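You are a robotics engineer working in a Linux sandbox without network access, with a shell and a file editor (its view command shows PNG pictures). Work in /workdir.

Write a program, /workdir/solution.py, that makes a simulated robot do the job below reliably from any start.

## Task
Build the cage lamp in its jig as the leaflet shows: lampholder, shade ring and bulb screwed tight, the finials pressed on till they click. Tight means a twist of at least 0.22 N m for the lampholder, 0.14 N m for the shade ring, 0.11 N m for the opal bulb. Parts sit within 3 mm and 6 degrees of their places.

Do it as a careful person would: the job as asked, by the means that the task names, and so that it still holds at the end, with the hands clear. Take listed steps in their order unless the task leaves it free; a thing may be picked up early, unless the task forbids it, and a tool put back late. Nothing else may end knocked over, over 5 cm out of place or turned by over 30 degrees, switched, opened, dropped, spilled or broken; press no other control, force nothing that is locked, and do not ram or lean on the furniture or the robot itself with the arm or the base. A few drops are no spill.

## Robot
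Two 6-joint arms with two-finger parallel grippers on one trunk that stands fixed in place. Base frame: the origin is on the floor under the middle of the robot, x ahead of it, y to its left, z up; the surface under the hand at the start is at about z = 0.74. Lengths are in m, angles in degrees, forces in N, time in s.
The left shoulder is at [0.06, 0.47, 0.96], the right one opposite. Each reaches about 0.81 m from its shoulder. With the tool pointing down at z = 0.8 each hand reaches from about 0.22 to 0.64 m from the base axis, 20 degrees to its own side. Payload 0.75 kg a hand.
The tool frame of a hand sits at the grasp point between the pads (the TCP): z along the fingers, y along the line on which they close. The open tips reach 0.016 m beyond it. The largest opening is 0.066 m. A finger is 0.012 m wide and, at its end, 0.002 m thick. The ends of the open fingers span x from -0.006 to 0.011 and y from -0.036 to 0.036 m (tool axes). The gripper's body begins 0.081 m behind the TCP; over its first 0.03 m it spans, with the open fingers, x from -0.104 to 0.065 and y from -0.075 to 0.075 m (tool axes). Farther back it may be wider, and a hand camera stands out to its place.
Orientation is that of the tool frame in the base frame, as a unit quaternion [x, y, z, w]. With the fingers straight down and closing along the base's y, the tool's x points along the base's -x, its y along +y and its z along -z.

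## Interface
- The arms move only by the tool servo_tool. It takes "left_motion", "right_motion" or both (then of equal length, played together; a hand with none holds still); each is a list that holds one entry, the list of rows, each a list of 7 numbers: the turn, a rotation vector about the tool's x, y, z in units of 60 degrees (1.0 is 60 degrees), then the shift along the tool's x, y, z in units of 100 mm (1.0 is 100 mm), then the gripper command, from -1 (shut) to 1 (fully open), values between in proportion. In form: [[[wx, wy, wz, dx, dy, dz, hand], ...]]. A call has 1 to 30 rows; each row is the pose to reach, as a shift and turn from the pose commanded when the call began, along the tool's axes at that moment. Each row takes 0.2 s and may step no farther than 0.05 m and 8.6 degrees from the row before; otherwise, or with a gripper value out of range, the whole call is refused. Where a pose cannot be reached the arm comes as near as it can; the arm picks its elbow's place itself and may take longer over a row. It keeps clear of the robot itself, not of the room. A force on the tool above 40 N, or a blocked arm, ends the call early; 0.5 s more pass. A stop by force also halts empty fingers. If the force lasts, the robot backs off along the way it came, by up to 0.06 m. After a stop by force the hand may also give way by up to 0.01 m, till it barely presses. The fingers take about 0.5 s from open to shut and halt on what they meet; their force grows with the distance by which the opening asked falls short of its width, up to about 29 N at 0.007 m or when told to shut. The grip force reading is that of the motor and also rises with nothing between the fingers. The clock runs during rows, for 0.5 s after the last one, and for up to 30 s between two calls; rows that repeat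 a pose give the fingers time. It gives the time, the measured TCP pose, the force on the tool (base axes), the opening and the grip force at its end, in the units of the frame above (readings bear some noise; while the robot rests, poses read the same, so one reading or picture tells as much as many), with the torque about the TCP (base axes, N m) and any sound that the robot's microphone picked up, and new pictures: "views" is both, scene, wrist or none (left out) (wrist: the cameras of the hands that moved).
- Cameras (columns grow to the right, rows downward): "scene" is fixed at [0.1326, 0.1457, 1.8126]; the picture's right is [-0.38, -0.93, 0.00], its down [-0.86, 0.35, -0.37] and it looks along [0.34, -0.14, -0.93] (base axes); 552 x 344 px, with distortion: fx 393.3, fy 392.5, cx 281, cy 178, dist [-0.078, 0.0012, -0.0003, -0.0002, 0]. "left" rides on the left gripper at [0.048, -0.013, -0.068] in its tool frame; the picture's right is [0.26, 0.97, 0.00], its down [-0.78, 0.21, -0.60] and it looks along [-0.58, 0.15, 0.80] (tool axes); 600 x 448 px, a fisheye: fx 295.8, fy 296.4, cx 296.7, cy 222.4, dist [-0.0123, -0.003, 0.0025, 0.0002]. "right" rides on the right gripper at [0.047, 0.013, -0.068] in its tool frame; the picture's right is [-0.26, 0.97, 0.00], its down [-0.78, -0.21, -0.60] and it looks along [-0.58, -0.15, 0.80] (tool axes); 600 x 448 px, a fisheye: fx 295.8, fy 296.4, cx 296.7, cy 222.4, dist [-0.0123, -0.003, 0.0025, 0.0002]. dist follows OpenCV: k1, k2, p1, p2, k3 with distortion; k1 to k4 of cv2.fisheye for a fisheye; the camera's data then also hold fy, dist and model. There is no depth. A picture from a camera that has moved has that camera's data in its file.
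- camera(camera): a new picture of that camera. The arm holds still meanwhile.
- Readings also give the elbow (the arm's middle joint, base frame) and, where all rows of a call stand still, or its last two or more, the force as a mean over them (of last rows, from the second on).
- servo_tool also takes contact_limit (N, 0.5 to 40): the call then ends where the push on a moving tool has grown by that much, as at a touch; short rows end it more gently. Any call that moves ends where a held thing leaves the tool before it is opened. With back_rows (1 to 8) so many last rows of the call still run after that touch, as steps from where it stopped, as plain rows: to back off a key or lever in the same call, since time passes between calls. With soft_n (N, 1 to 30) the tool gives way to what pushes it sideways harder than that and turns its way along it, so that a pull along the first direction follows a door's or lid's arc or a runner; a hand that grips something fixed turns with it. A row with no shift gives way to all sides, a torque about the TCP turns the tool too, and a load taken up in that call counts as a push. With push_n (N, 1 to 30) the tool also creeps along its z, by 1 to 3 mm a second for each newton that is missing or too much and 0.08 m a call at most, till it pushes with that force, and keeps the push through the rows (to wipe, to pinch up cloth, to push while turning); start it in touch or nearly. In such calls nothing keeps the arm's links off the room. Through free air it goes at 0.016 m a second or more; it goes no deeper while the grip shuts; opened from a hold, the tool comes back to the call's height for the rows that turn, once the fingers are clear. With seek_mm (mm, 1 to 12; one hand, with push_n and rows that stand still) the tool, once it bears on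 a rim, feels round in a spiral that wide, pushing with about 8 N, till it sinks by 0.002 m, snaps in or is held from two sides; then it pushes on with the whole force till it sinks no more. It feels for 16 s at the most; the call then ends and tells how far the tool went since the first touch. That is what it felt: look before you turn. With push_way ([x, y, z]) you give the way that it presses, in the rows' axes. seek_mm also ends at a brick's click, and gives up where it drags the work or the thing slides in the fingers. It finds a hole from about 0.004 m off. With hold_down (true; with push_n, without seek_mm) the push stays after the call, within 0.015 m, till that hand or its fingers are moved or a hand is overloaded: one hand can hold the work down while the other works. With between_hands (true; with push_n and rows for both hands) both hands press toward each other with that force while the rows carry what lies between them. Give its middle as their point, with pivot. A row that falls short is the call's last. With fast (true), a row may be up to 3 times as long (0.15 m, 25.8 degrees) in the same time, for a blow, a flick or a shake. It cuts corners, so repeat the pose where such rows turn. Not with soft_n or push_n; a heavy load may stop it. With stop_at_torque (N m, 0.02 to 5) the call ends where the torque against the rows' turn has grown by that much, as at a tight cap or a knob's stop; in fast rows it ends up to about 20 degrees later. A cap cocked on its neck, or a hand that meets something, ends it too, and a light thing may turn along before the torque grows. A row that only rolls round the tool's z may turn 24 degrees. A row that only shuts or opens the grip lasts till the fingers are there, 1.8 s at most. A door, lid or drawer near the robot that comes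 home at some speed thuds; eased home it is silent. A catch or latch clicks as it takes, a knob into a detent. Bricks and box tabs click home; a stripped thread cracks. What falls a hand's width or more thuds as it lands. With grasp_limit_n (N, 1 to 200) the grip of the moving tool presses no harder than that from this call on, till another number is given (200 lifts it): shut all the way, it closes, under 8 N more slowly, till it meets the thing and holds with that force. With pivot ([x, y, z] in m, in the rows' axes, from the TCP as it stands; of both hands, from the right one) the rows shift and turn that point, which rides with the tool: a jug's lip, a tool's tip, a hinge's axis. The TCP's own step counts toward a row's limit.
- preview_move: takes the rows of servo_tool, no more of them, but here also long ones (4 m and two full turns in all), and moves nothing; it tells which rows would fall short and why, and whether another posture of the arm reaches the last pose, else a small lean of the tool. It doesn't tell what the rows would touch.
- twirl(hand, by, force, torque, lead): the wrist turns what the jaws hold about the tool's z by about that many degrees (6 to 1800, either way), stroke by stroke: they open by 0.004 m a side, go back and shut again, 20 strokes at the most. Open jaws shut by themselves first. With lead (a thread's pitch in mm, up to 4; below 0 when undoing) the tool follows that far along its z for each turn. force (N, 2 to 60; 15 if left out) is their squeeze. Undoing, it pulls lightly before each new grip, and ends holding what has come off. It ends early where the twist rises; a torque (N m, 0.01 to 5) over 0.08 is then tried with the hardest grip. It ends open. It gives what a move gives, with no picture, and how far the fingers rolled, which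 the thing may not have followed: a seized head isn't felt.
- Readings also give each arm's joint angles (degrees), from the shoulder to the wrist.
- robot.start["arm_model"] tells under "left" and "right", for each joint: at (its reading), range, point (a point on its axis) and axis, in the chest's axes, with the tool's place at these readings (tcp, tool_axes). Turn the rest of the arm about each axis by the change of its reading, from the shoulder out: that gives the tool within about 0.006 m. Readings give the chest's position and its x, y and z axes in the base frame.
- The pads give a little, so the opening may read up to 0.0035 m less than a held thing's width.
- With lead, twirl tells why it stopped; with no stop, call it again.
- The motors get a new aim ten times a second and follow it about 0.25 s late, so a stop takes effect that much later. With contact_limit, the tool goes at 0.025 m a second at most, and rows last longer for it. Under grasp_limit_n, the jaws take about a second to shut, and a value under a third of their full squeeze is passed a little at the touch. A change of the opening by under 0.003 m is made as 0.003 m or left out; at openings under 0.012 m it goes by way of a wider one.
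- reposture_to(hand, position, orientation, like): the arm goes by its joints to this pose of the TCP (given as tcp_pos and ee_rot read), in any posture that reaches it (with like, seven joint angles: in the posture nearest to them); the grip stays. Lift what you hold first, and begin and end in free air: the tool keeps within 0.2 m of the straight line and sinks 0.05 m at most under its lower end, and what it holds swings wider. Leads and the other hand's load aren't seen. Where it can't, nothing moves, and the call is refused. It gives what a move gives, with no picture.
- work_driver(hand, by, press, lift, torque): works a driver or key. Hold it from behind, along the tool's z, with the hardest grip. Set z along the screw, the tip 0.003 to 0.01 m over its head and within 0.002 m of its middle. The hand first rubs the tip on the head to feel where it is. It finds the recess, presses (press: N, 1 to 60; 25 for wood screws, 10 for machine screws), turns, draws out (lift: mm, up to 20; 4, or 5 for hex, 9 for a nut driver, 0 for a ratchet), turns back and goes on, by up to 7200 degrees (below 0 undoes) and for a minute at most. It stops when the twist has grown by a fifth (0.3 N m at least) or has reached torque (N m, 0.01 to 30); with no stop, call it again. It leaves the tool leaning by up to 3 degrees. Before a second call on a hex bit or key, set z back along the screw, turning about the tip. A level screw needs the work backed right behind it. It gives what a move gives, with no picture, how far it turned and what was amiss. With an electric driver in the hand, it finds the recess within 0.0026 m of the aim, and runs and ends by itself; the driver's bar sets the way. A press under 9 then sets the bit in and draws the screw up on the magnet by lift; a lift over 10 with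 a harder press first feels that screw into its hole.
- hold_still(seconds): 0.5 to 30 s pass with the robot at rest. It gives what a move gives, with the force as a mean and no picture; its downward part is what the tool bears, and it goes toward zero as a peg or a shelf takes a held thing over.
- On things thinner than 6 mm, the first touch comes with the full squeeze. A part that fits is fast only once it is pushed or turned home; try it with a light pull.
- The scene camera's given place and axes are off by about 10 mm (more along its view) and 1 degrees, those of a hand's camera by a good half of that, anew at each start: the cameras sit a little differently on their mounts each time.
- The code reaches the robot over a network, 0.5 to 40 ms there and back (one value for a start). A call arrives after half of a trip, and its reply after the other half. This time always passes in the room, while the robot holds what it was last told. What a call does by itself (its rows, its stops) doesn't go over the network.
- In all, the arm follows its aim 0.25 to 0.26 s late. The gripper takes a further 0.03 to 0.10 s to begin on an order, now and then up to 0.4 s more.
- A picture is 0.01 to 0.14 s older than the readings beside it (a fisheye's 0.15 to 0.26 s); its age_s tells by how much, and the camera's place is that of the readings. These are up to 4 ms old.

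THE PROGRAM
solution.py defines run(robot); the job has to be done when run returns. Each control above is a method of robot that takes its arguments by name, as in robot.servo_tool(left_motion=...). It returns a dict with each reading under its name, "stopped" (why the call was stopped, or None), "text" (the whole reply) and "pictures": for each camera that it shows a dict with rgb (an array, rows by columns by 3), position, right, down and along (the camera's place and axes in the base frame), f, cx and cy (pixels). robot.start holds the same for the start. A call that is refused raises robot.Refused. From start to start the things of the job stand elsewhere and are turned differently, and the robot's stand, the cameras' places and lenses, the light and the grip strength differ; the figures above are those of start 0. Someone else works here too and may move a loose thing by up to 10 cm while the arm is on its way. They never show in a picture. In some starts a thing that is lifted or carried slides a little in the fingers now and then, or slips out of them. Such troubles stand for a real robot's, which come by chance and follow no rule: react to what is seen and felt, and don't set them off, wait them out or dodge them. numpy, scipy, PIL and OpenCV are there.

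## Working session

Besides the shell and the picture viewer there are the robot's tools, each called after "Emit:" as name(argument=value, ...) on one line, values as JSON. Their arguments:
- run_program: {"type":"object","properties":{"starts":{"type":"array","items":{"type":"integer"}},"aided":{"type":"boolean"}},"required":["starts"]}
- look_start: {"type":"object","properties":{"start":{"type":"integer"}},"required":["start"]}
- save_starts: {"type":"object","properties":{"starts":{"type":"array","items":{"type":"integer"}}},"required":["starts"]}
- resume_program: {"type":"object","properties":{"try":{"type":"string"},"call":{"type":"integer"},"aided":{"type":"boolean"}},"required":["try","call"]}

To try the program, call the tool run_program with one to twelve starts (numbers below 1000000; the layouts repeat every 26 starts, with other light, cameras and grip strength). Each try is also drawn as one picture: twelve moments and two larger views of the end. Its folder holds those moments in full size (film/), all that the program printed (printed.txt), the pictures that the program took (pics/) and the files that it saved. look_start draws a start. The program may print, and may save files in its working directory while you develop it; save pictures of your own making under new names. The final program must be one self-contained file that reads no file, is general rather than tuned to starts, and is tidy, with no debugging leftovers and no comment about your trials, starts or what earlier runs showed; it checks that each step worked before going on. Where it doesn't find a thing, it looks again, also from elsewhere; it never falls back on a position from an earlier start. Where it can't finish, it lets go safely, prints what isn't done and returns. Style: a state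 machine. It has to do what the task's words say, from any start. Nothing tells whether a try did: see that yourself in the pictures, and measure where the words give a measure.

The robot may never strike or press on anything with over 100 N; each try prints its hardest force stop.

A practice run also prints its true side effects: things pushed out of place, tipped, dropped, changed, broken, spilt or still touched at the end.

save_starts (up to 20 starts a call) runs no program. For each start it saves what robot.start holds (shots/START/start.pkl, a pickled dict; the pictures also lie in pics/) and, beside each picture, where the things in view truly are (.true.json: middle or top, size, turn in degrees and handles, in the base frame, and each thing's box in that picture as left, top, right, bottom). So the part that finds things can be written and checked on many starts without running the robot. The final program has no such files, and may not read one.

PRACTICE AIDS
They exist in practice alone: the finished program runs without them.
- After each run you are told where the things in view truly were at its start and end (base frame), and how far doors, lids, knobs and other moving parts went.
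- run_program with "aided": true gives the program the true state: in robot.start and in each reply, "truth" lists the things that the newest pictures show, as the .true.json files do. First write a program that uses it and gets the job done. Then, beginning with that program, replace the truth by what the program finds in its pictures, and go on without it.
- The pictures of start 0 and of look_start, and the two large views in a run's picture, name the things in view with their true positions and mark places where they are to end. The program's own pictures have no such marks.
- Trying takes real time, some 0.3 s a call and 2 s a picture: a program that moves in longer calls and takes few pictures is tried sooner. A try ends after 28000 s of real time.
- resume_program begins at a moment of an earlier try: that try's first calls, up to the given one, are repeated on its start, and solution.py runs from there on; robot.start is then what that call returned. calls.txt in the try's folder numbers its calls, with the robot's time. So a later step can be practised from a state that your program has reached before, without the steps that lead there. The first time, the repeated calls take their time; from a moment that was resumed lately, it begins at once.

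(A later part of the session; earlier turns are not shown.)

View /workdir/v/hub145.png

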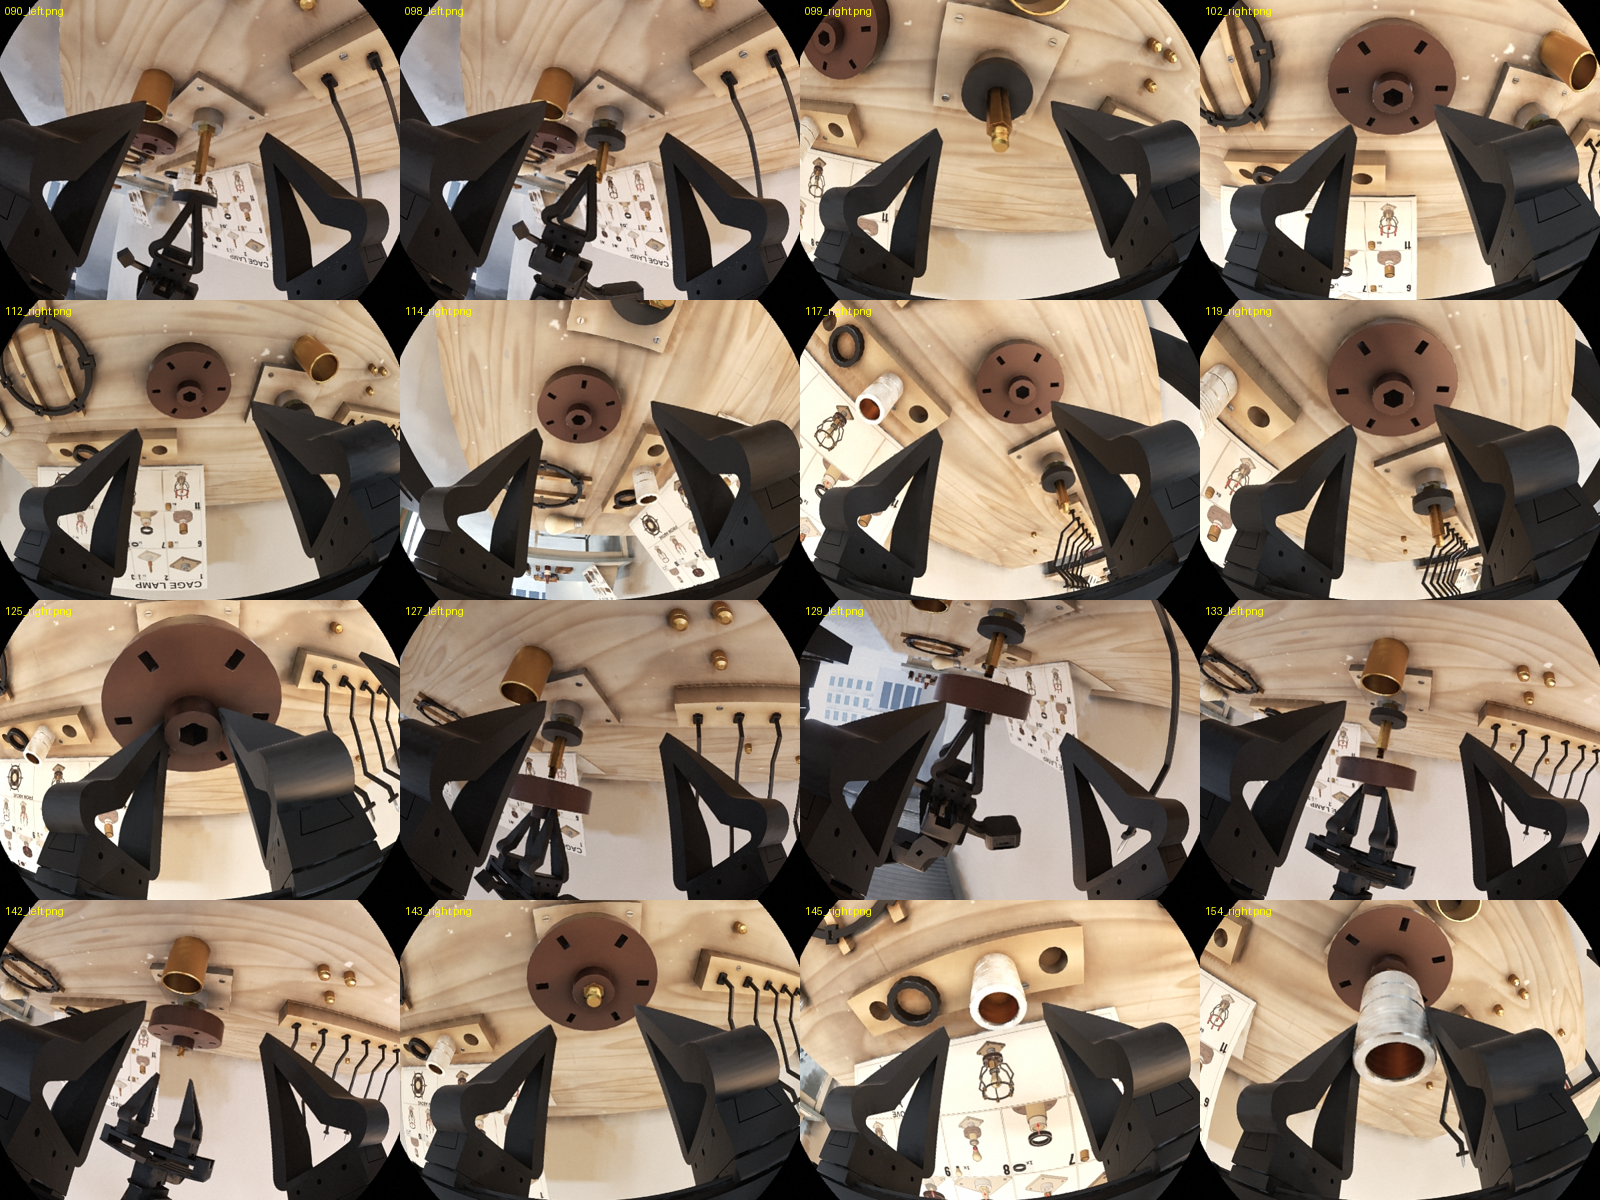

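Emit:
run_program(starts=[132,138,152,136])

```text
start 132: the program ran to its end; ended at 2135 s after 931 calls; force stops 0; side effects: none; picture: runs/026_start132/film.png
truly, at the start (base frame, m): cord grip middle [0.525, -0.295, 0.793], turned -90.0 degrees; lamp collar middle [0.36, 0.03, 0.748], turned -167.0 degrees; slotted hub middle [0.314, -0.244, 0.76], turned 0.0 degrees; brass sleeve middle [0.513, -0.1, 0.765], turned 147.0 degrees; cage rib middle [0.473, 0.315, 0.847], turned 0.0 degrees; cage rib middle [0.473, 0.265, 0.847], turned 0.0 degrees; cage rib middle [0.473, 0.215, 0.847], turned 0.0 degrees; cage rib middle [0.473, 0.165, 0.847], turned 0.0 degrees; cage rib middle [0.473, 0.115, 0.847], turned 0.0 degrees; cage rib middle [0.473, 0.065, 0.847], turned 0.0 degrees; cage hoop middle [0.318, -0.482, 0.752], turned -95.0 degrees; lampholder middle [0.519, -0.348, 0.792], turned -93.0 degrees; shade ring middle [0.525, -0.425, 0.77], turned -90.0 degrees; opal bulb middle [0.566, -0.541, 0.762], turned 50.0 degrees; brass finial middle [0.217, -0.042, 0.748], turned 168.0 degrees; brass finial middle [0.375, 0.354, 0.748], turned -157.0 degrees
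truly, at the end (base frame, m): slotted hub middle [0.42, -0.1, 0.818], turned 29.0 degrees; brass sleeve middle [0.421, -0.1, 0.849], turned 131.0 degrees; cage rib middle [0.482, -0.066, 0.905], turned 29.0 degrees; cage rib middle [0.422, -0.03, 0.905], turned 89.0 degrees; cage rib middle [0.359, -0.132, 0.906], turned -152.0 degrees; cage rib middle [0.36, -0.063, 0.905], turned 149.0 degrees; cage rib middle [0.419, -0.17, 0.905], turned -91.0 degrees; cage rib middle [0.48, -0.136, 0.905], turned -31.0 degrees; cage hoop middle [0.42, -0.099, 0.996], turned 88.0 degrees; lampholder middle [0.42, -0.1, 0.866], turned -101.0 degrees; shade ring middle [0.42, -0.1, 0.88], turned -168.0 degrees; opal bulb middle [0.42, -0.101, 0.92], turned -122.0 degrees; brass finial middle [0.418, -0.179, 1.007], turned -15.0 degrees; brass finial middle [0.353, -0.058, 1.007], turned -57.0 degrees; brass finial middle [0.489, -0.062, 1.007], turned -56.0 degrees; brass finial middle [0.488, -0.141, 1.007], turned 13.0 degrees
fetch: the sleeve is not where it was
back_off: the rib did not go in
back_off: the rib did not go in
back_off: the rib did not go in
lower: the rib has slid in the fingers
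back_off: the rib did not go in
back_off: the rib did not go in
back_off: the rib did not go in
The lamp is built.

start 138: the program ran to its end; ended at 2376 s after 920 calls; force stops 0; side effects: none; picture: runs/026_start138/film.png
truly, at the start (base frame, m): cord grip middle [0.525, -0.145, 0.793], turned -90.0 degrees; lamp collar middle [0.431, 0.135, 0.748], turned -33.0 degrees; slotted hub middle [0.364, -0.105, 0.76], turned -23.0 degrees; brass sleeve middle [0.603, -0.194, 0.765], turned 162.0 degrees; cage rib middle [0.473, 0.465, 0.847], turned 0.0 degrees; cage rib middle [0.473, 0.415, 0.847], turned 0.0 degrees; cage rib middle [0.473, 0.365, 0.847], turned 0.0 degrees; cage rib middle [0.473, 0.315, 0.847], turned 0.0 degrees; cage rib middle [0.473, 0.265, 0.847], turned 0.0 degrees; cage rib middle [0.473, 0.215, 0.847], turned 0.0 degrees; cage hoop middle [0.345, -0.306, 0.754], turned -89.0 degrees; lampholder middle [0.533, -0.195, 0.792], turned -96.0 degrees; shade ring middle [0.525, -0.275, 0.77], turned -90.0 degrees; opal bulb middle [0.59, -0.01, 0.762], turned 69.0 degrees; brass finial middle [0.261, 0.12, 0.748], turned -28.0 degrees; brass finial middle [0.296, 0.379, 0.748], turned 139.0 degrees
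truly, at the end (base frame, m): slotted hub middle [0.42, 0.05, 0.818], turned -31.0 degrees; brass sleeve middle [0.42, 0.05, 0.849], turned -153.0 degrees; cage rib middle [0.421, 0.12, 0.905], turned 89.0 degrees; cage rib middle [0.36, 0.085, 0.905], turned 149.0 degrees; cage rib middle [0.48, 0.014, 0.905], turned -31.0 degrees; cage rib middle [0.359, 0.016, 0.905], turned -151.0 degrees; cage rib middle [0.419, -0.021, 0.905], turned -91.0 degrees; cage rib middle [0.481, 0.084, 0.905], turned 29.0 degrees; cage hoop middle [0.42, 0.049, 0.996], turned -151.0 degrees; lampholder middle [0.42, 0.05, 0.866], turned -27.0 degrees; shade ring middle [0.42, 0.05, 0.88], turned -180.0 degrees; opal bulb middle [0.42, 0.049, 0.92], turned -92.0 degrees; brass finial middle [0.418, -0.03, 1.007], turned 77.0 degrees; brass finial middle [0.421, 0.129, 1.007], turned 14.0 degrees; brass finial middle [0.351, 0.012, 1.007], turned 14.0 degrees; brass finial middle [0.352, 0.09, 1.007], turned -47.0 degrees
back_off: the rib did not go in
back_off: the rib did not go in
back_off: the rib did not go in
align: the rib has slid in the fingers
The lamp is built.

start 152: the program ran to its end; ended at 1793 s after 753 calls; force stops 0; side effects: none; picture: runs/026_start152/film.png
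truly, at the start (base frame, m): cord grip middle [0.575, -0.295, 0.793], turned -90.0 degrees; lamp collar middle [0.595, -0.122, 0.748], turned 104.0 degrees; slotted hub middle [0.409, -0.214, 0.76], turned 7.0 degrees; brass sleeve middle [0.297, -0.171, 0.765], turned 126.0 degrees; cage rib middle [0.523, 0.315, 0.847], turned 0.0 degrees; cage rib middle [0.523, 0.265, 0.847], turned 0.0 degrees; cage rib middle [0.523, 0.215, 0.847], turned 0.0 degrees; cage rib middle [0.523, 0.165, 0.847], turned 0.0 degrees; cage rib middle [0.523, 0.115, 0.847], turned 0.0 degrees; cage rib middle [0.523, 0.065, 0.847], turned 0.0 degrees; cage hoop middle [0.376, -0.417, 0.751], turned -84.0 degrees; lampholder middle [0.567, -0.341, 0.792], turned -89.0 degrees; shade ring middle [0.575, -0.425, 0.77], turned -90.0 degrees; opal bulb middle [0.579, -0.598, 0.762], turned -35.0 degrees; brass finial middle [0.367, 0.041, 0.748], turned 89.0 degrees; brass finial middle [0.298, -0.076, 0.748], turned 166.0 degrees
truly, at the end (base frame, m): slotted hub middle [0.47, -0.1, 0.818], turned -32.0 degrees; brass sleeve middle [0.471, -0.1, 0.849], turned 164.0 degrees; cage rib middle [0.532, -0.068, 0.905], turned 28.0 degrees; cage rib middle [0.473, -0.03, 0.905], turned 88.0 degrees; cage rib middle [0.409, -0.132, 0.906], turned -152.0 degrees; cage rib middle [0.411, -0.063, 0.905], turned 148.0 degrees; cage rib middle [0.467, -0.17, 0.905], turned -92.0 degrees; cage rib middle [0.53, -0.138, 0.905], turned -32.0 degrees; cage hoop middle [0.471, -0.1, 0.996], turned -153.0 degrees; lampholder middle [0.47, -0.1, 0.866], turned -102.0 degrees; shade ring middle [0.47, -0.1, 0.88], turned 140.0 degrees; opal bulb middle [0.471, -0.101, 0.92], turned -62.0 degrees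; brass finial middle [0.54, -0.064, 1.007], turned 132.0 degrees; brass finial middle [0.467, -0.18, 1.007], turned 145.0 degrees; brass finial middle [0.537, -0.143, 1.007], turned -11.0 degrees; brass finial middle [0.403, -0.058, 1.007], turned 79.0 degrees
bring: the right arm lost the sleeve
fetch: the rib has slid in the fingers
fetch: the left arm did not get to its goal
The lamp is built.

start 136: the program ran to its end; ended at 351 s after 132 calls; force stops 7, the hardest at 40 N; side effects: none; picture: runs/026_start136/film.png
truly, at the start (base frame, m): cord grip middle [0.575, -0.345, 0.793], turned -90.0 degrees; lamp collar middle [0.398, 0.053, 0.748], turned -169.0 degrees; slotted hub middle [0.67, -0.049, 0.76], turned 100.0 degrees; brass sleeve middle [0.369, -0.355, 0.765], turned 20.0 degrees; cage rib middle [0.523, 0.265, 0.847], turned 0.0 degrees; cage rib middle [0.523, 0.215, 0.847], turned 0.0 degrees; cage rib middle [0.523, 0.165, 0.847], turned 0.0 degrees; cage rib middle [0.523, 0.115, 0.847], turned 0.0 degrees; cage rib middle [0.523, 0.065, 0.847], turned 0.0 degrees; cage rib middle [0.523, 0.015, 0.847], turned 0.0 degrees; cage hoop middle [0.428, -0.501, 0.754], turned -89.0 degrees; lampholder middle [0.569, -0.398, 0.792], turned -97.0 degrees; shade ring middle [0.575, -0.475, 0.77], turned -90.0 degrees; opal bulb middle [0.544, -0.264, 0.762], turned 157.0 degrees; brass finial middle [0.53, -0.058, 0.748], turned -125.0 degrees; brass finial middle [0.275, -0.13, 0.748], turned -150.0 degrees
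truly, at the end (base frame, m): cord grip middle [0.47, -0.15, 0.801], turned -90.0 degrees; lamp collar middle [0.471, -0.15, 0.79], turned -168.0 degrees; slotted hub middle [0.343, -0.25, 0.76], turned -151.0 degrees; brass sleeve middle [0.369, -0.355, 0.765], turned 20.0 degrees; cage rib middle [0.523, 0.265, 0.847], turned 0.0 degrees; cage rib middle [0.523, 0.215, 0.847], turned 0.0 degrees; cage rib middle [0.523, 0.165, 0.847], turned 0.0 degrees; cage rib middle [0.523, 0.015, 0.847], turned 0.0 degrees; cage hoop middle [0.428, -0.501, 0.754], turned -89.0 degrees; lampholder middle [0.569, -0.398, 0.792], turned -97.0 degrees; shade ring middle [0.575, -0.475, 0.77], turned -90.0 degrees; opal bulb middle [0.544, -0.264, 0.762], turned 157.0 degrees; brass finial middle [0.32, -0.031, 0.748], turned -50.0 degrees; brass finial middle [0.275, -0.13, 0.748], turned -150.0 degrees; brass finial middle [0.3, 0.029, 0.748], turned 176.0 degrees; brass finial middle [0.33, -0.136, 0.748], turned 16.0 degrees
fetch: the right arm did not get to its goal
fetch: the right arm did not get to its goal
grasp: the right arm stopped in row 7 (right hand): the force on the tool passed its limit at 40 N (the readings are from after the stop); the commanded pose is now the measured one
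bring: the right arm stopped in row 5 (right hand): the force on the tool passed its limit at 40 N (the readings are from after the stop); the commanded pose is now the measured one
bring: the right arm stopped in row 6 (right hand): the force on the tool passed its limit at 40 N (the readings are from after the stop); the commanded pose is now the measured one
bring: the right arm stopped in row 6 (right hand): the force on the tool passed its limit at 40 N (the readings are from after the stop); the commanded pose is now the measured one
bring: the right arm stopped in row 4 (right hand): the force on the tool passed its limit at 40 N (the readings are from after the stop); the commanded pose is now the measured one
bring: the right arm stopped in row 5 (right hand): the force on the tool passed its limit at 40 N (the readings are from after the stop); the commanded pose is now the measured one
bring: the right arm stopped in row 6 (right hand): the force on the tool passed its limit at 40 N (the readings are from after the stop); the commanded pose is now the measured one
Not fitted: 1 x hub, 1 x lampholder, 1 x sleeve, 1 x shade ring, 1 x bulb, 6 x rib, 1 x hoop, 6 x finial
```

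```bash
cd /workdir; cat runs/026_start136/calls.txt | sed -n 85,135p | tr '\n' ';'; echo; ls runs/026_start136/pics | grep png | tail -22 | tr '\n' ' '; cat src/e_arm.py
```

```text
85 235.0 s camera;86 240.9 s servo_tool;87 240.9 s camera;88 242.4 s servo_tool;89 243.8 s servo_tool;90 245.1 s servo_tool;91 246.4 s servo_tool;92 248.6 s servo_tool;93 250.7 s servo_tool;94 254.1 s servo_tool;95 255.0 s servo_tool;96 257.4 s servo_tool;97 257.4 s camera;98 257.4 s camera;99 265.4 s servo_tool;100 266.2 s reposture_to;101 266.9 s servo_tool;102 269.6 s servo_tool;103 274.1 s servo_tool;104 274.9 s reposture_to;105 275.7 s servo_tool;106 278.2 s servo_tool;107 282.8 s servo_tool;108 282.8 s camera;109 286.2 s servo_tool;110 287.7 s servo_tool;111 289.5 s servo_tool;112 290.2 s reposture_to;113 294.6 s servo_tool;114 295.3 s reposture_to;115 301.6 s servo_tool;116 304.3 s servo_tool;117 305.1 s reposture_to;118 308.2 s servo_tool;119 309.0 s reposture_to;120 313.6 s servo_tool;121 314.3 s reposture_to;122 320.8 s servo_tool;123 321.6 s reposture_to;124 326.1 s servo_tool;125 326.9 s reposture_to;126 333.9 s servo_tool;127 338.1 s servo_tool;128 339.8 s servo_tool;129 340.8 s servo_tool;130 342.9 s servo_tool;131 344.3 s servo_tool;132 350.9 s servo_tool;
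024_right.png 026_left.png 029_left.png 034_left.png 036_left.png 039_left.png 041_left.png 044_left.png 046_left.png 049_right.png 060_right.png 072_right.png 077_right.png 080_left.png 093_left.png 094_right.png 099_right.png 105_right.png 107_left.png 118_left.png 119_right.png 131_right.png # -------------------------------------------------------------------- arms

LOWEST, HIGHEST = rad([-150, -95, 30, -165, 9, -173]), rad([150, 69.6, 165, 165, 117, 173])
LEVERS = np.array([0.6, 0.6, 0.45, 0.15, 0.25, 0.12])
OPEN, STAND_OFF = 0.066, 0.05


def jacobian(side, q):
    """How the TCP's shift and turn follow from the joints."""
    place, axes = chain(side, q + 1e-6 * np.vstack([np.zeros(6), np.eye(6)]))[2:]
    return np.hstack([place[1:] - place[0], rotvec(axes[1:] @ axes[0].T)]).T / 1e-6


def travel(a, b):
    return norm((a - b) * LEVERS, axis=-1)


def opening_for(width):
    return OPEN if width > 0.045 else width + 0.018


class Arm:
    """Moves one arm. Each joint sticks until its aim leads it by the edge of a friction band,
    so aims are set ahead by that edge while it moves and in the band's middle at rest."""

    STIFFNESS = np.array([43.0, 220.0, 227.0, 60.0, 37.0, 10.0])
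    BAND = rad([0.16, 0.72, 0.38, 0.22, 0.25, 0.2])
    ASTRAY = rad([1.3, 2.3, 1.6, 2, 2, 2])

    def __init__(self, cell, side):
        self.cell, self.side = cell, side
        self.linkage = Linkage(side)
        self.middle = rad([0, -1.05, -0.42, 0, 0, 0])
        self.opening, self.load, self.grip, self.held = OPEN, None, None, None
        self.q = self.aim = self.width = self.force = self.torque = None
        self.troubles = []

    @property
    def tool(self):
        return self.linkage.tool(self.q)

    @property
    def other(self):
        return next(arm for arm in self.cell.arms if arm is not self)

    @property
    def emptied(self):
        """Whether the load has slipped out of the fingers."""
        return bool(self.load) and self.width < 0.001

    def spheres(self, q=None, opening=None, loaded=True):
        """The arm, its hand and its load as spheres, in one posture or many."""
        q, link = self.q if q is None else q, self.linkage
        hand = hand_balls(max(self.opening, self.width) if opening is None else opening)
        if self.load and loaded:
            hand = np.vstack([hand, placed(self.grip, self.load.shape.coarse)])
        elbow, wrist, tcp, axes = chain(self.side, q + link.errors[:6])
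        shares = np.linspace(0, 1, 8)[:, None]
        centres = np.concatenate([shoulder(self.side) + shares[3:] * (elbow - shoulder(self.side))[..., None, :],
                                  elbow[..., None, :] + shares * (wrist - elbow)[..., None, :],
                                  tcp[..., None, :] + hand[:, :3] @ np.swapaxes(axes, -1, -2)], -2)
        radii = np.r_[np.full(13, 0.045), hand[:, 3]]
        return np.concatenate([apply(link.foot(), centres), np.broadcast_to(radii[:, None], centres.shape[:-1] + (1,))], -1)

    def strain(self, q):
        """How awkward postures are: infinite out of range, and higher near those that have led to trouble."""
        excess = np.stack([(q[..., 1] - rad(60)) / rad(8), (rad(60) - q[..., 2]) / rad(22), (rad(35) - q[..., 4]) / rad(20),
                           (np.abs(q[..., 5]) - rad(163)) / rad(5)])
        cost = ((np.maximum(excess, 0) ** 2).sum(0) + (q[..., 3] / rad(110)) ** 2 + (q[..., 5] / rad(150)) ** 4
                + sum(1.5 * np.exp(-(travel(q, trouble) / 0.08) ** 2) for trouble in self.troubles))
        return np.where(((q > LOWEST) & (q < HIGHEST)).all(-1), cost, np.inf)

    def joints(self, tools):
        path = self.linkage.joints(np.array(tools))
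        if not np.isfinite(path).all():
            raise Setback(f"the {self.side} arm cannot reach a pose")
        return path

    def before(self, tools, share=1.0):
        """Poses in front of grips: drawn back along the fingers, or partly upward where that would straighten the wrist."""
        straight = (self.linkage.joints(backed(tools, STAND_OFF))[..., 4] < rad(16)) & (np.abs(tools[..., 2, 1]) < 0.2)
        upward = raised(backed(tools, 0.015 * share), 0.04 * share)
        return np.where(straight[..., None, None], upward, backed(tools, STAND_OFF * share))

    def read(self, reply):
        self.q = backward(self.side, told_pose(reply, self.side))
        self.width = reply[self.side + "_width"]
        self.force, self.torque = (np.array(reply[self.side + key]) for key in ("_ft_force", "_torque"))
        if self.load:
            self.load.place = self.tool @ self.grip

    def led(self, q, steps=0.0):
        """The aims for postures that are reached by the given steps of the joints."""
        burden = rad([0, 0.8, 0, 0, 0, 0]) * np.clip(np.sin(q[..., 1:2]) - 0.33, -0.3, None)
        return q + self.middle - burden + (self.BAND + burden) * np.clip(steps / rad(0.01), -1, 1)

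    def take_aim(self):
        """Puts the commanded pose, which no reading tells, at a known place."""
        self.aim = self.led(np.clip(self.q, LOWEST, HIGHEST))
        t = forward(self.side, self.aim)
        with suppress(self.cell.robot.Refused):
            self.cell.call("reposture_to", hand=self.side, position=t[:3, 3].tolist(),
                           orientation=Rotation.from_matrix(t[:3, :3]).as_quat().tolist(),
                           like=np.insert(np.degrees(self.aim), 2, 0).tolist())

    def halt(self, reason):
        self.take_aim()
        raise Stopped(f"the {self.side} arm {reason}")

    def play(self, aims, **options):
        """Runs through joint aims, one a row."""
        steps = []
        for before, aim in zip([self.aim] + list(aims), aims):
            far, wide = apart(forward(self.side, before), forward(self.side, aim))
            count = int(max(far / 0.047, wide / rad(8.2))) + 1
            steps += list(np.linspace(before, aim, count + 1)[1:])
        for part in np.array_split(np.array(steps), -(-len(steps) // 30)):
            origin = inverse(forward(self.side, self.aim))
            moves = [origin @ forward(self.side, aim) for aim in part]
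            rows = [np.r_[rotvec(t[:3, :3]) / rad(60), t[:3, 3] / 0.1, 2 * self.opening / OPEN - 1].tolist() for t in moves]
            reply = self.cell.call("servo_tool", **{self.side + "_motion": [rows]}, **options)
            self.aim = part[-1]
            if self.emptied:
                self.halt(f"lost the {self.load.name}")
            if reply["stopped"]:
                self.halt(reply["stopped"])
            if "out of reach" in reply["text"]:
                self.troubles.append(self.q)
                self.halt("fell short of a pose")

    def aims_along(self, path, pace):
        """Aims that lead the arm along a path of joint angles at up to pace metres a row."""
        length = np.r_[0, np.cumsum(norm(np.diff(path, axis=0) * [0.55, 0.55, 0.4, 0.25, 0.3, 0.25], axis=1))]
        shares = np.linspace(0, 1, int(1.2 * length[-1] / pace) + 2)
        shares -= 0.5 * np.sin(2 * np.pi * shares) / (2 * np.pi)
        points = np.array([np.interp(shares * length[-1], length, column) for column in np.transpose(path)]).T
        aims = list(self.led(points[1:], np.diff(points, axis=0)))
        return aims + aims[-1:] * 2

    def follow(self, path, pace):
        self.play(self.aims_along(np.vstack([self.q, path]), pace) + [self.led(path[-1])])

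    def slide(self, target, pace=0.015):
        """Moves the tool in a straight line. Joints that are nearly right already are left at rest."""
        far, wide = apart(self.tool, target)
        shares = np.linspace(0, 1, int(far / 0.01 + wide / 0.1) + 2)[1:]
        path = self.joints([between(self.tool, target, share) for share in shares])
        self.follow(np.where(np.abs(path - self.q).max(0) * LEVERS < 0.0008, self.q, path), pace)

    def arrive(self, goal):
        """Checks a move through free air, and shifts the bands' middles by a part of what it fell short."""
        if (np.abs(goal - self.q) > self.ASTRAY).any():
            self.halt("did not get to its goal")
        self.middle = self.middle + np.clip(goal - self.q, -self.BAND, self.BAND) * [0.05, 0.3, 0.2, 0.05, 0.1, 0.05]

    def settle(self, target, point, beside, above):
        """Moves the tool to a pose through free air, until a point that rides with it is that near to its place."""
        for _ in range(4):
            off = apply(self.tool @ inverse(target), point) - point
            if norm(off[:2]) < beside and abs(off[2]) < above and apart(self.tool, target)[1] < rad(1):
                break
            self.slide(target)
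            self.arrive(self.joints(target))

    def move_fingers(self, opening):
        self.opening = opening
        for _ in range(2):
            with suppress(Stopped):
                return self.play([self.aim], grasp_limit_n=200)

    def take(self, thing, grip):
        self.load, self.grip, self.held = thing, grip, self.width
        thing.place = self.tool @ grip

    def slack(self):
        """The ways that the load may have swung or slid between the pads."""
        axes, angles = self.tool[:3, :3], {"hoop": (3, 2, 1.5), "bulb": (3, 3.5, 3)}.get(self.load.name, (1.2, 3.5, 1.5))
        return np.hstack([swings(self.load, self.tool[:3, 3], axes, angles),
                          np.vstack([axes * (0.002, 0.0015, 0.002), np.zeros((3, 3))])])

    def let_go(self, width):
        """Opens the fingers from a thing of that width and draws them back."""
        self.load = None
        self.move_fingers(opening_for(width))
        self.slide(self.before(self.tool), 0.02)

    def push(self, force):
        """How far the aims have to lie beyond a posture for the tool to bear down with a force."""
        return -force * jacobian(self.side, self.q)[2] / self.STIFFNESS

    def bear(self, tools, force, **options):
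        """Leads the tool through poses, one a row, while it bears down with a force."""
        path = self.joints(tools)
        self.play(self.led(path, np.diff(np.vstack([self.q, path]), axis=0)) + self.push(force), **options)

    def press(self, tool, point, force, wiggle):
        """Bears down with a force beyond the shoulder's friction, wiggles by some degrees about a point, and eases off."""
        circle = [turned(tool, polar(rad(wiggle), angle), point) for angle in np.linspace(0, 7, 4 + 2 * wiggle)]
        shares = np.r_[0.3, 0.6, 0.8, np.ones(len(circle)), 0.6, 0.3, 0][:, None]
        self.play(self.led(self.joints([tool] * 3 + circle + [tool] * 3), shares * np.eye(6)[1]) + shares * self.push(force))

    def stab(self, tool, point, way, tilt):
        """Lifts the load off a rim, tips it about a point of it so that its edge toward way dips, sets it
        down a little short, pushes it on along way and rights it."""
        tipped = turned(tool, tilt * np.cross(UP, way), point)
        off = self.joints(raised(self.tool, 0.003 + max((tipped - self.tool)[2, 3], 0)))
        path = self.joints([shifted(t, height * UP + slide * way) for t, height, slide in (
            (tipped, 0.004, -0.0015), (tipped, -0.0015, -0.0015), (tipped, -0.005, 0.001), (tool, -0.006, 0))])
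        self.play(self.aims_along([self.q, off, path[0]], 0.007) + self.aims_along(path, 0.004) + [self.led(path[-1])])

    def rock(self, tool, point, way, stroke, tilt):
        """Tips the load about a point so that its edge toward way dips, draws it along way from
        stroke[0] to stroke[1] until that edge meets a wall, and rights it there."""
        def at(slide, share, height=0.0):
            return shifted(turned(tool, share * tilt * np.cross(UP, way), point), slide * way + height * UP)

        self.slide(at(stroke[0], 1, 0.003), 0.01)
        self.bear([at(stroke[0], 1, 0.001), at(stroke[0], 1)] + [at(slide, 1) for slide in np.linspace(*stroke, 7)]
                  + [at(stroke[1], share) for share in (0.7, 0.4, 0.1, -0.2, -0.2)]
                  + [at(stroke[1] * share, 0, -0.001) for share in (0.6, 0.3, 0)], 3.5)
```

View /workdir/runs/026_start136/film.png

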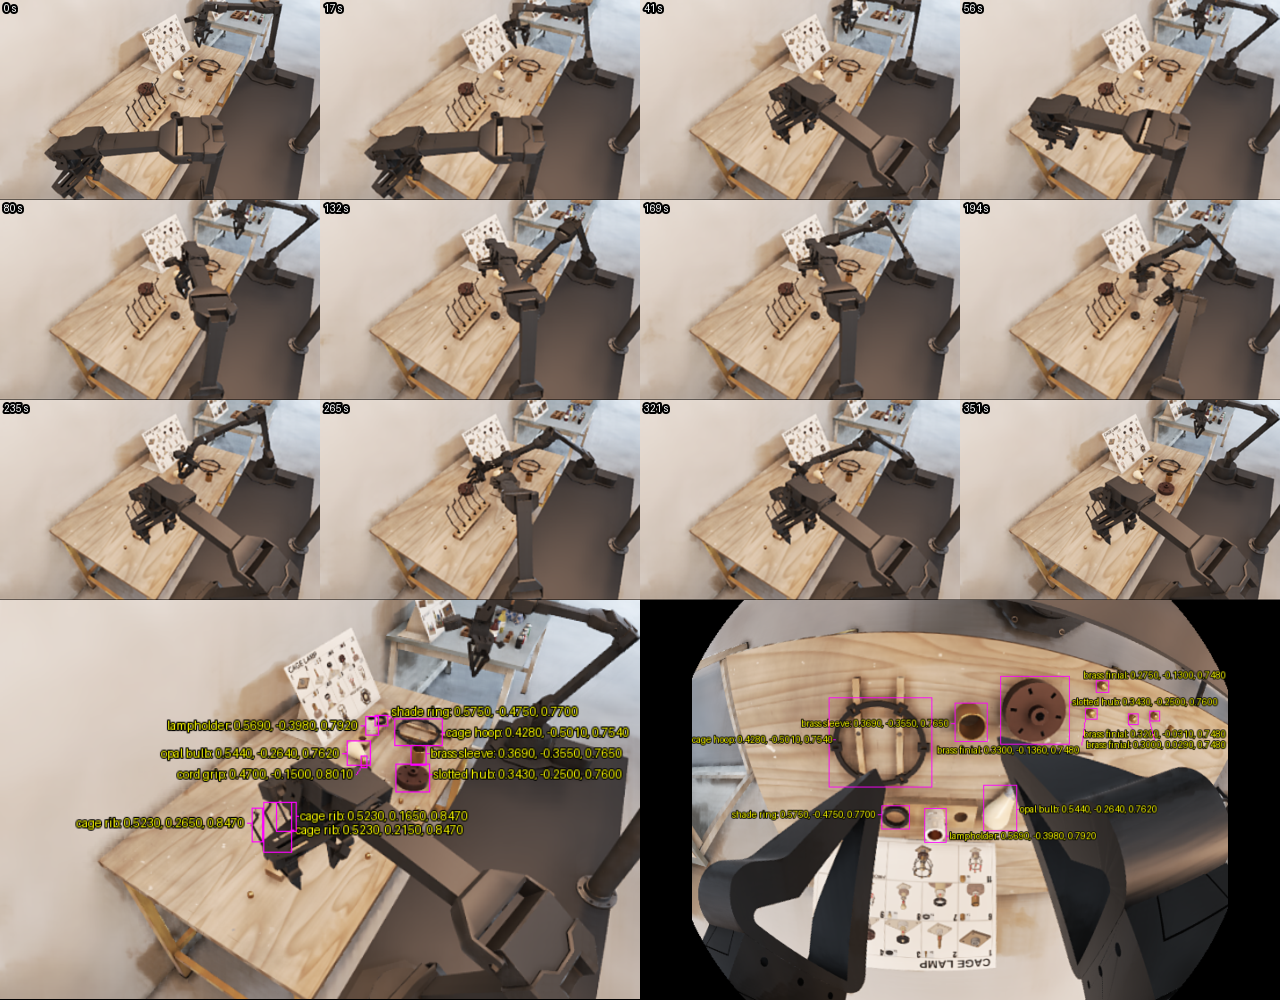

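```bash
cd /workdir; cat src/f_plan.py; cat cl.sh; sed -n 1,120p exp/rec.py
```

```text
# ---------------------------------------------------------------- planning

class Obstacles:
    """A floor, the robot's slab and a set of spheres, to keep other spheres away from."""

    SIGHT = 0.035

    def __init__(self, spheres, floor=TABLE):
        self.floor = floor
        sizes = BEAD * 1.5 ** np.ceil(np.log(np.maximum(spheres[:, 3] / BEAD, 1)) / np.log(1.5) - 0.2)
        self.groups = [(cKDTree(spheres[sizes == size, :3], leafsize=32, balanced_tree=False),
                        spheres[sizes == size, 3].max()) for size in np.unique(sizes)]

    def gaps(self, spheres, headroom=1.0):
        """The room around each sphere; of its height over the floor only one part in headroom counts."""
        centres, radii = spheres[..., :3], spheres[..., 3]
        gaps = np.minimum((centres[..., 2] - self.floor - radii) / headroom, self.SIGHT)
        gaps = np.minimum(gaps, norm(np.maximum(centres[..., ::2] - SLAB, 0), axis=-1) - radii)
        for tree, size in self.groups:
            reach = radii + size + self.SIGHT
            near = ((centres > tree.mins - reach[..., None]) & (centres < tree.maxes + reach[..., None])).all(-1)
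            for batch in (near & (radii < 0.01), near & (radii >= 0.01)):
                if batch.any():
                    found = tree.query(centres[batch], eps=0.05, distance_upper_bound=reach[batch].max())[0]
                    gaps[batch] = np.minimum(gaps[batch], found - size - radii[batch])
        return gaps

    def crowding(self, spheres):
        """A cost for each set of a hand's spheres: infinite if any of them has too little room."""
        radii = spheres[..., 3]
        room = self.gaps(spheres) - 0.0005 - 0.3 * np.minimum(radii, 0.025)
        cost = 2 * (np.clip(1 - room / np.minimum(0.02, 2 * radii), 0, 1) ** 2 * np.where(radii > 0.005, 1, 0.4)).max(-1)
        return np.where(room.min(-1) > 0, cost, np.inf)


def clearance(one, other):
    """The least gap between two sets of spheres."""
    return (cdist(one[:, :3], other[:, :3]) - one[:, 3:] - other[:, 3]).min()


def shortest(lengths):
    """The shortest way from node 0 to node 1."""
    total, after = lengths[:, 1].copy(), np.ones(len(lengths), int)
    total[1] = 0
    for _ in range(5):
        ways = lengths + total
        better = ways.min(1) < total
        total, after = np.where(better, ways.min(1), total), np.where(better, ways.argmin(1), after)
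    path = [0]
    while path[-1] != 1:
        path.append(after[path[-1]])
    return path


def route(arm, goal, obstacles, margin=0.022):
    """A short path of postures to the goal that keeps a margin, less so next to its ends.
    With the full margin, it also keeps a load over the table."""
    def gaps(postures):
        return obstacles.gaps(arm.spheres(postures), headroom=3)

    def brink(postures):
        return arm.cell.brink(chain(arm.side, postures)[2]) if arm.load else np.zeros(len(postures))

    def clear(a, b):
        path = np.linspace(a, b, int(travel(a, b) / 0.012) + 3)[1:-1]
        if margin > 0.02 and brink(path).max() > brink(ends).max() + 0.06:
            return False
        for part in (path[2::5], np.delete(path, np.s_[2::5], 0)):
            need = np.minimum((spare + 4 * margin * travel(part[:, None], ends)[..., None]).min(1), margin)
            if (gaps(part) < need).any():
                return False
        return True

    ends = np.array([arm.q, goal])
    spare = gaps(ends) - 0.002
    if clear(*ends):
        return ends[1:]
    tools = [arm.linkage.tool(q) for q in ends]
    for count in (30, 200):
        stops = [raised(backed(t, back), height) for t in tools
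                 for height, back in ((0.04, 0), (0.09, 0), (0.16, 0), (0.24, 0), (0, 0.06), (0.06, 0.06), (0.12, 0.12))]
        stops += [shifted(t, by) for t in tools for by in CHANCE.normal([0, 0, 0.06], 0.05, (count // 3, 3))]
        for share in CHANCE.uniform(-0.1, 1.1, count):
            t = shifted(between(*tools, share), CHANCE.normal([-0.04, 0, 0.1], 0.09))
            stops.append(turned(t, CHANCE.normal(0, 0.3, 3), t[:3, 3]))
        nodes = arm.linkage.joints(np.array(stops))
        mixes = nodes[CHANCE.integers(len(nodes), size=(2, count))]
        nodes = np.vstack([nodes, np.hstack([mixes[0, :, :3], ends[CHANCE.integers(2, size=count), 3:]]), mixes.mean(0)])
        nodes = nodes[np.isfinite(arm.strain(nodes))]
        nodes = np.vstack([ends, nodes[gaps(nodes).min(-1) > margin]])
        lengths, passed = travel(nodes[:, None], nodes) + 0.03 + 2 * brink(nodes), set()
        for _ in range(2 * count + 40):
            path = shortest(lengths)
            for i, j in zip(path, path[1:]):
                if (i, j) not in passed and not clear(nodes[i], nodes[j]):
                    lengths[i, j] = lengths[j, i] = 1e3
                    lengths[[i, j]] += 0.02
                    break
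                passed.add((i, j))
            else:
                return nodes[path[1:]]
    return None


def viewpoints(arm, points, obstacles, screens, far=0.15, dip=rad(28), beside=()):
    """Postures from which the arm's camera sees the points past the screens, best first and each
    with its cost. They look from other sides than the views beside."""
    count, centre = 2500, points.mean(0)
    lens = arm.linkage.lens()
    yaws, dips = CHANCE.uniform(-np.pi, np.pi, count), CHANCE.uniform(rad(8), rad(85), count)
    eyes = centre - far * CHANCE.uniform(1, 1.9, (count, 1)) * polar(np.cos(dips), yaws, -np.sin(dips))
    axes = tool_axes(yaws + CHANCE.normal(0, 0.25, count), np.pi / 2 - dips - CHANCE.uniform(0.1, 0.85, count))
    tools = np.concatenate([arm.tool[None], pose(eyes - axes @ lens[:3, 3], axes)])
    postures = np.vstack([arm.q, arm.linkage.joints(tools[1:])])
    cameras = tools @ lens
    sight = centre - cameras[:, :3, 3]
    costs = (0.4 * arm.strain(postures) + 1.2 * np.abs(np.log(norm(sight, axis=1) / far)) + 0.8 * travel(postures, arm.q)
             + 1.5 * (np.arcsin(-unit(sight)[:, 2]) - dip) ** 2 + 2 * (1 - (unit(sight) * cameras[:, :3, 2]).sum(1)))
    for view in beside:
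        alike = (unit(sight[:, :2]) @ unit((centre - view.eye)[:2])) ** 2
        costs += np.where((alike > 0.8) & (view.linkage is arm.linkage), np.inf, 1.2 * alike)
    costs[0] -= 0.3
    order = np.argsort(np.nan_to_num(costs, nan=np.inf))[:min(400, np.isfinite(costs).sum())]
    order = order[obstacles.gaps(arm.spheres(postures[order], OPEN), headroom=1.5).min(-1) > 0.02][:100]
    for k in order:
        rays = unit(apply(inverse(cameras[k]), points))
        lost = hidden(cameras[k, :3, 3], points, np.vstack([screens, placed(tools[k], fingers(OPEN))]), 0.008)
        costs[k] += 4 * (lost | (rays[:, 2] < 0.55) | (np.abs(rays[:, 1]) > 0.65)).mean()
    return [(costs[k], postures[k]) for k in sorted(order, key=costs.__getitem__)]


class Grips:
    """The ways to hold a kind of thing, as tool poses in its frame: a row for each style,
    and in it a copy for each turn that leaves the thing looking the same."""

    PAD = 0.003
    ANGLES = rad(np.r_[np.arange(-180, 180, 12), np.outer((1, -1), (30, 40, 44, 52, 56)).ravel()])

    def __init__(self, shape, turns, pinches):
        own = cKDTree(shape.beads)
        styles = []
        for point, axis, width, depth, cost in pinches:
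            across = unit(np.array(axis, float))
            down = unit(across * across[2] - UP)
            hand = hand_balls(opening_for(width / 1000))
            for angle in self.ANGLES if across[2] < 0.99 or turns == 1 else [0]:
                along = turn(across * angle) @ down
                axes = np.c_[np.cross(across, along), across, along]
                t = pose(np.array(point) / 1000 - axes @ [self.PAD, 0, depth / 1000], axes)
                way_in = np.vstack([placed(backed(t, back), hand) for back in np.linspace(0, STAND_OFF, 6)])
                shut = placed(t, fingers(width / 1000))
                if ((own.query(way_in[:, :3])[0] > BEAD + 1.15 * way_in[:, 3]).all()
                        and (own.query(shut[:, :3])[0] > 0.0005 + shut[:, 3]).all()):
                    styles.append((t, width / 1000, cost))
        poses, self.widths, self.costs = (np.array(column) for column in zip(*styles))
        self.turns = pose(axes=rot(2, 2 * np.pi * np.arange(turns) / turns))
        self.poses = self.turns @ poses[:, None]

    def including(self, hold, width):
        """These grips and one more style."""
        more = copy(self)
        more.poses = np.concatenate([self.poses, [self.turns @ hold]])
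        more.widths, more.costs = np.r_[self.widths, width], np.r_[self.costs, 0]
        return more

    def blindness(self, arm):
        """For each style, the share of the thing's foot that the fingers hide from the hand's camera."""
        holds, foot = self.poses[:, 0], np.outer(np.linspace(-0.02, 0.02, 5), UP)
        points = (foot - holds[:, None, :3, 3]) @ holds[:, :3, :3]
        lost = hidden(arm.linkage.lens()[:3, 3], points.reshape(-1, 3), fingers(self.widths.max()), 0.008)
        return lost.reshape(len(holds), -1).mean(1, keepdims=True)

    def costs_at(self, arm, place, lift, obstacles):
        """What it costs the arm to take the thing from a place or to leave it there, with each grip,
        if the thing has to rise by lift to come free."""
        tools = place @ self.poses
        stages = [tools, arm.before(tools), raised(tools, lift), arm.before(tools, 0.5)]
        postures = arm.linkage.joints(np.array(stages))
        costs = arm.strain(postures).max(0) + self.costs[:, None] / 2
        costs[(np.ptp(postures, axis=0) > 1.5).any(-1)] = np.inf
        for width in np.unique(self.widths):
            crowding = np.zeros(costs.shape)
            for stage in postures:
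                chosen = np.isfinite(costs + crowding) & (self.widths == width)[:, None]
                spheres = arm.spheres(stage[chosen], opening_for(width), loaded=False)
                crowding[chosen] = np.maximum(crowding[chosen], obstacles.crowding(spheres))
            costs += crowding
        return costs
#!/bin/bash
# cl.sh RUN from to [width]: very compact log
./lg.sh $1 $2 $3 400 | sed -E 's/^  FIT [0-9]+_[0-9]+_[a-z]+ /FIT /; s/ \| jig.*drift/ dr/; s/ T\[[^]]*\]( g-?[0-9]+)?//; s/ \(call.*//; s/stopped in row/row/; s/ +/ /g; s/\(the readings.*//; s/\((left|right) hand\)//' | cut -c1-${4:-150} | tr '\n' ' ' | sed -E 's/ +/ /g; s/ (PLAN|SETBACK|ALIGN|FETCH|RECOVER)/\n\1/g'; echo
# ---- dev recorder (not part of the final program)
import re as _re, pickle as _pk, os as _os, glob as _gl, json as _js, time as _tm, traceback as _tb
np.set_printoptions(linewidth=200, suppress=True, precision=2)
_R = dict(state='', n=0, last=0, t=0.0, robot=None, job=None, reply=None, fits=0, index=[], log=None, truth=None)
class _Pickler(_pk.Pickler):
    def persistent_id(s, o):
        if isinstance(o, type) and globals().get(o.__name__) is o: return ('c', o.__name__)
        if o is _R['robot'] and o is not None: return ('r',)
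class _Unpickler(_pk.Unpickler):
    def persistent_load(s, p): return globals()[p[1]] if p[0] == 'c' else _R['robot']
def _dump(o, f):
    with open(f, 'wb') as h: _Pickler(h, 4).dump(o)
def _load(f):
    with open(f, 'rb') as h: return _Unpickler(h).load()
View.__getstate__ = lambda s: {k: v for k, v in s.__dict__.items() if k not in ('rgb', 'free', 'tint')}
def _vset(s, d): s.__dict__.update(d); s.rgb = np.asarray(s.picture['rgb'], np.float32)
View.__setstate__ = _vset
def _log(*a):
    if _R['log']: print(*a, file=_R['log'], flush=True)
def _f(v, k=1, d=1): return '[' + ' '.join('%.*f' % (d, x * k) for x in np.ravel(v)) + ']'
def _rel(job, arm):
    if not job.carries: return ''
    c = job.carry
    if c.arm is not arm: return ''
    try:
        t = (inverse(c.goal) @ arm.load.place) if arm.load else inverse(c.thing.place @ c.hold) @ arm.tool
        if arm.load: return 'seat' + _f(arm.load.place[:3, 3] - c.goal[:3, 3], 1e3) + _f(np.degrees(c.goal[:3, :3] @ rotvec(t[:3, :3])))
        return 'hold' + _f(t[:3, 3], 1e3) + _f(np.degrees(rotvec(t[:3, :3])))
    except Exception as e: return repr(e)
class _Robot:
    def __init__(s, r): s.r = r; s.start = r.start; s.Refused = r.Refused
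    def __getattr__(s, name):
        f = getattr(s.r, name)
        def call(**k):
            r = f(**k); _R['n'] += 1
            if 'time_s' in r: _R.update(last=_R['n'], t=r['time_s'], reply=r)
            if r.get('truth'): _R['truth'] = r['truth']
            _R['pending'] = (name, k, r)
            if name == 'camera': _log('  %d camera %s' % (_R['n'], k.get('camera')))
            return r
        return call
_call0 = Cell.call
def _call(s, name, **k):
    r = _call0(s, name, **k)
    sides = [a for a in s.arms if a.side + '_motion' in k or k.get('hand') == a.side]
    extra = ' '.join(l for l in r['text'].splitlines() if not l.startswith(('left_', 'right_', 'chest', 'time')))
    for a in sides or s.arms:
        _log('  %d %.1fs %s %s%s %s %s w%.1f F%s T%s g%.0f %s %s' % (_R['n'], r['time_s'], name[:5], a.side[0], len(k[a.side + '_motion'][0]) if a.side + '_motion' in k else '',
             ''.join('%s=%s ' % (x, y) for x, y in k.items() if x not in ('left_motion', 'right_motion', 'hand', 'position', 'orientation', 'like')), _rel(_R['job'], a), a.width * 1e3, _f(a.force, 1, 0), _f(a.torque, 1, 2), r[a.side + '_gripper_force'], r['stopped'] or '', _re.sub(r"\w+ joints allow a turn[^]]*]", "", extra)[:300]))
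    job = _R['job']
    if job.carries and job.carry.thing.name in _R['cfg'].get('extra', ()) and _R['state'] in ('insert', 'press', 'probe', 'lower') and name == 'servo_tool':
        arms = [job.carry.arm.other] + [job.carry.arm] * (job.carry.thing.name == 'hoop')
        _dump(dict(cell=s, carry=job.carry, views=[s.look(a) for a in arms]), 'fit/%04d_x.pkl' % _R['last'])
    return r
Cell.call = _call
_measure0 = Cell.measure
def _measure(s, guesses, views, *a, **k):
    fit = _measure0(s, guesses, views, *a, **k); _R['fits'] += 1
    name = 'fit/%04d_%d_%s.pkl' % (_R['n'], _R['fits'], guesses[0].things[0].name.replace(' ', ''))
    if len(views) < 8: _dump(dict(cell=s, guesses=[(t, g.ways) for g in guesses for t in g.things], groups=guesses, views=views, places=[fit.places[t] for g in guesses for t in g.things], drifts=fit.drifts, truth=_R['truth']), name)
    _log('  FIT', name[4:-4], len(views), ' | '.join(' '.join('%s %.2f/%d' % (t.name, fit.support[t], fit.seen[t]) for t in g.things) + (' d%s%s' % (_f(fit.places[g.things[0]][:3, 3] - g.things[0].place[:3, 3], 1e3), _f(np.degrees(rotvec(g.move[:3, :3])))) if g.ways.size else '')
         for g in guesses), 'drift', _f(fit.drifts, 1e3))
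    return fit
Cell.measure = _measure
_SKIPPED = ('lampholder', 'sleeve', 'shade ring', 'bulb')
for _n in _SKIPPED: SHAPES['x' + _n] = SHAPES[_n]
def _probe(cell):
    open('/workdir/probe.pkl', 'w').close(); out = []; chance = np.random.default_rng(0)
    while len(out) < 260:
        arm = cell.arms[len(out) % 2]; g = SIDES[arm.side]
        a = pose([.40, -g * chance.uniform(-.2, .3), chance.choice([.76, .8, .9, 1.0, 1.1, 1.2])], tool_axes(chance.uniform(-np.pi, np.pi), chance.uniform(-.7, .9)))
        b = shifted(a, [-.36, 0, 0]); q = backward(arm.side, np.array([between(a, b, x) for x in np.linspace(0, 1, 6)]))
        if not np.isfinite(arm.strain(q)).all() or np.ptp(q, axis=0).max() > 1.5: continue
        o = inverse(forward(arm.side, arm.aim))
        rows = [np.r_[rotvec((o @ t)[:3, :3]) / rad(60), (o @ t)[:3, 3] / .1, 1].tolist() for t in [between(a, b, x) for x in np.linspace(0, 1, 25)]]
        try: text = cell.robot.r.preview_move(**{arm.side + '_motion': [rows]})['text']
        except Exception as e: text = repr(e)
        out.append((arm.side, a, b, text))
    _pk.dump(out, open('/workdir/probe.pkl', 'wb'))
_step0 = Job.step
def _step(s, state):
    what = s.carry.thing.name if s.carries else ''
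    name = 'ck/%04d_%02d_%s.pkl' % (_R['last'], len(_R['index']) % 100, state.__name__)
    _dump((s, state.__name__), name)
    r = _R['reply']; _R['index'].append((_os.path.abspath(name), state.__name__, _R['last'], _R['t'], np.r_[r['left_tcp_pos'], r['right_tcp_pos'], r['left_width'], r['right_width']]))
    _pk.dump(_R['index'], open('ck/index.pkl', 'wb'))
    _log('%s %s (call %d, %.0fs, cpu %.0f) wall %s' % (state.__name__.upper(), what, _R['last'], _R['t'], _tm.process_time(), _os.popen('date +%T').read().strip())); _R['state'] = state.__name__
    if _R['cfg'].get('skip') and state.__name__ == 'choose' and len(s.cell.fitted) == 4:
        for n in _SKIPPED:
            for t in s.cell.named(n): t.name = 'x' + n
            seat = seats_for(n, s.cell.fitted)[0]; t = Thing(n, seat.place); t.seat = seat
            if n == 'lampholder':
                for a in s.cell.arms: s.cell.go_alone(a, posture(a.side, *PARK))
            s.cell.things.append(t)
    if state.__name__ == 'tidy' and _R['cfg'].get('probe') and not _os.path.exists('/workdir/probe.pkl'): _probe(s.cell)
    stop = _R['cfg'].get('stop')
    if stop and state.__name__ == stop[0] and (len(stop) < 2 or what == stop[1]) and (len(stop) < 3 or sum(t.name == what and t.seat is not None for t in s.cell.things) >= stop[2]): return None
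    nxt = _step0(s, state)
    if state.__name__ in ('choose', 'tidy') and s.carries and nxt and nxt.__name__ == 'fetch':
        _log('  PLAN', ' + '.join('%s %s cost %.1f lean %d>%d' % (k.thing.name, k.arm.side, k.cost, np.degrees(np.arccos(-.99999*(k.thing.place @ k.hold)[2, 2])), np.degrees(np.arccos(-.99999*(k.goal @ k.hold)[2, 2]))) for k in s.carries))
    return nxt
Job.step = _step
_gauge0 = Cell.gauge_load
def _gauge(s, carry, *a):
    _gauge0(s, carry, *a); _log('  GAUGED', _rel(_R['job'], carry.arm), 'doubt', _f(carry.doubt[:2], 1e3, 2))
Cell.gauge_load = _gauge
_learn0 = Arm.arrive
def _learn(s, goal):
    with open('learn.pkl', 'ab') as h: _pk.dump((s.side, s.load.name if s.load else '', goal, s.q, s.middle, _R['n']), h)
    _learn0(s, goal)
Arm.arrive = _learn
_stock0 = Cell.take_stock
def _stock(s, views, *a, **k):
    _dump(dict(cell=s, views=views), 'survey%d.pkl' % _R['n']); _stock0(s, views, *a, **k)
    _log('  STOCK', ' '.join('%s%s' % (t.name, _f(t.middle, 1e3, 0)) for t in s.things))
Cell.take_stock = _stock
_setback0 = Setback.__init__
def _setback(s, *a): _setback0(s, *a); _log('  SETBACK', *a)
Setback.__init__ = _setback
def run(robot):
```

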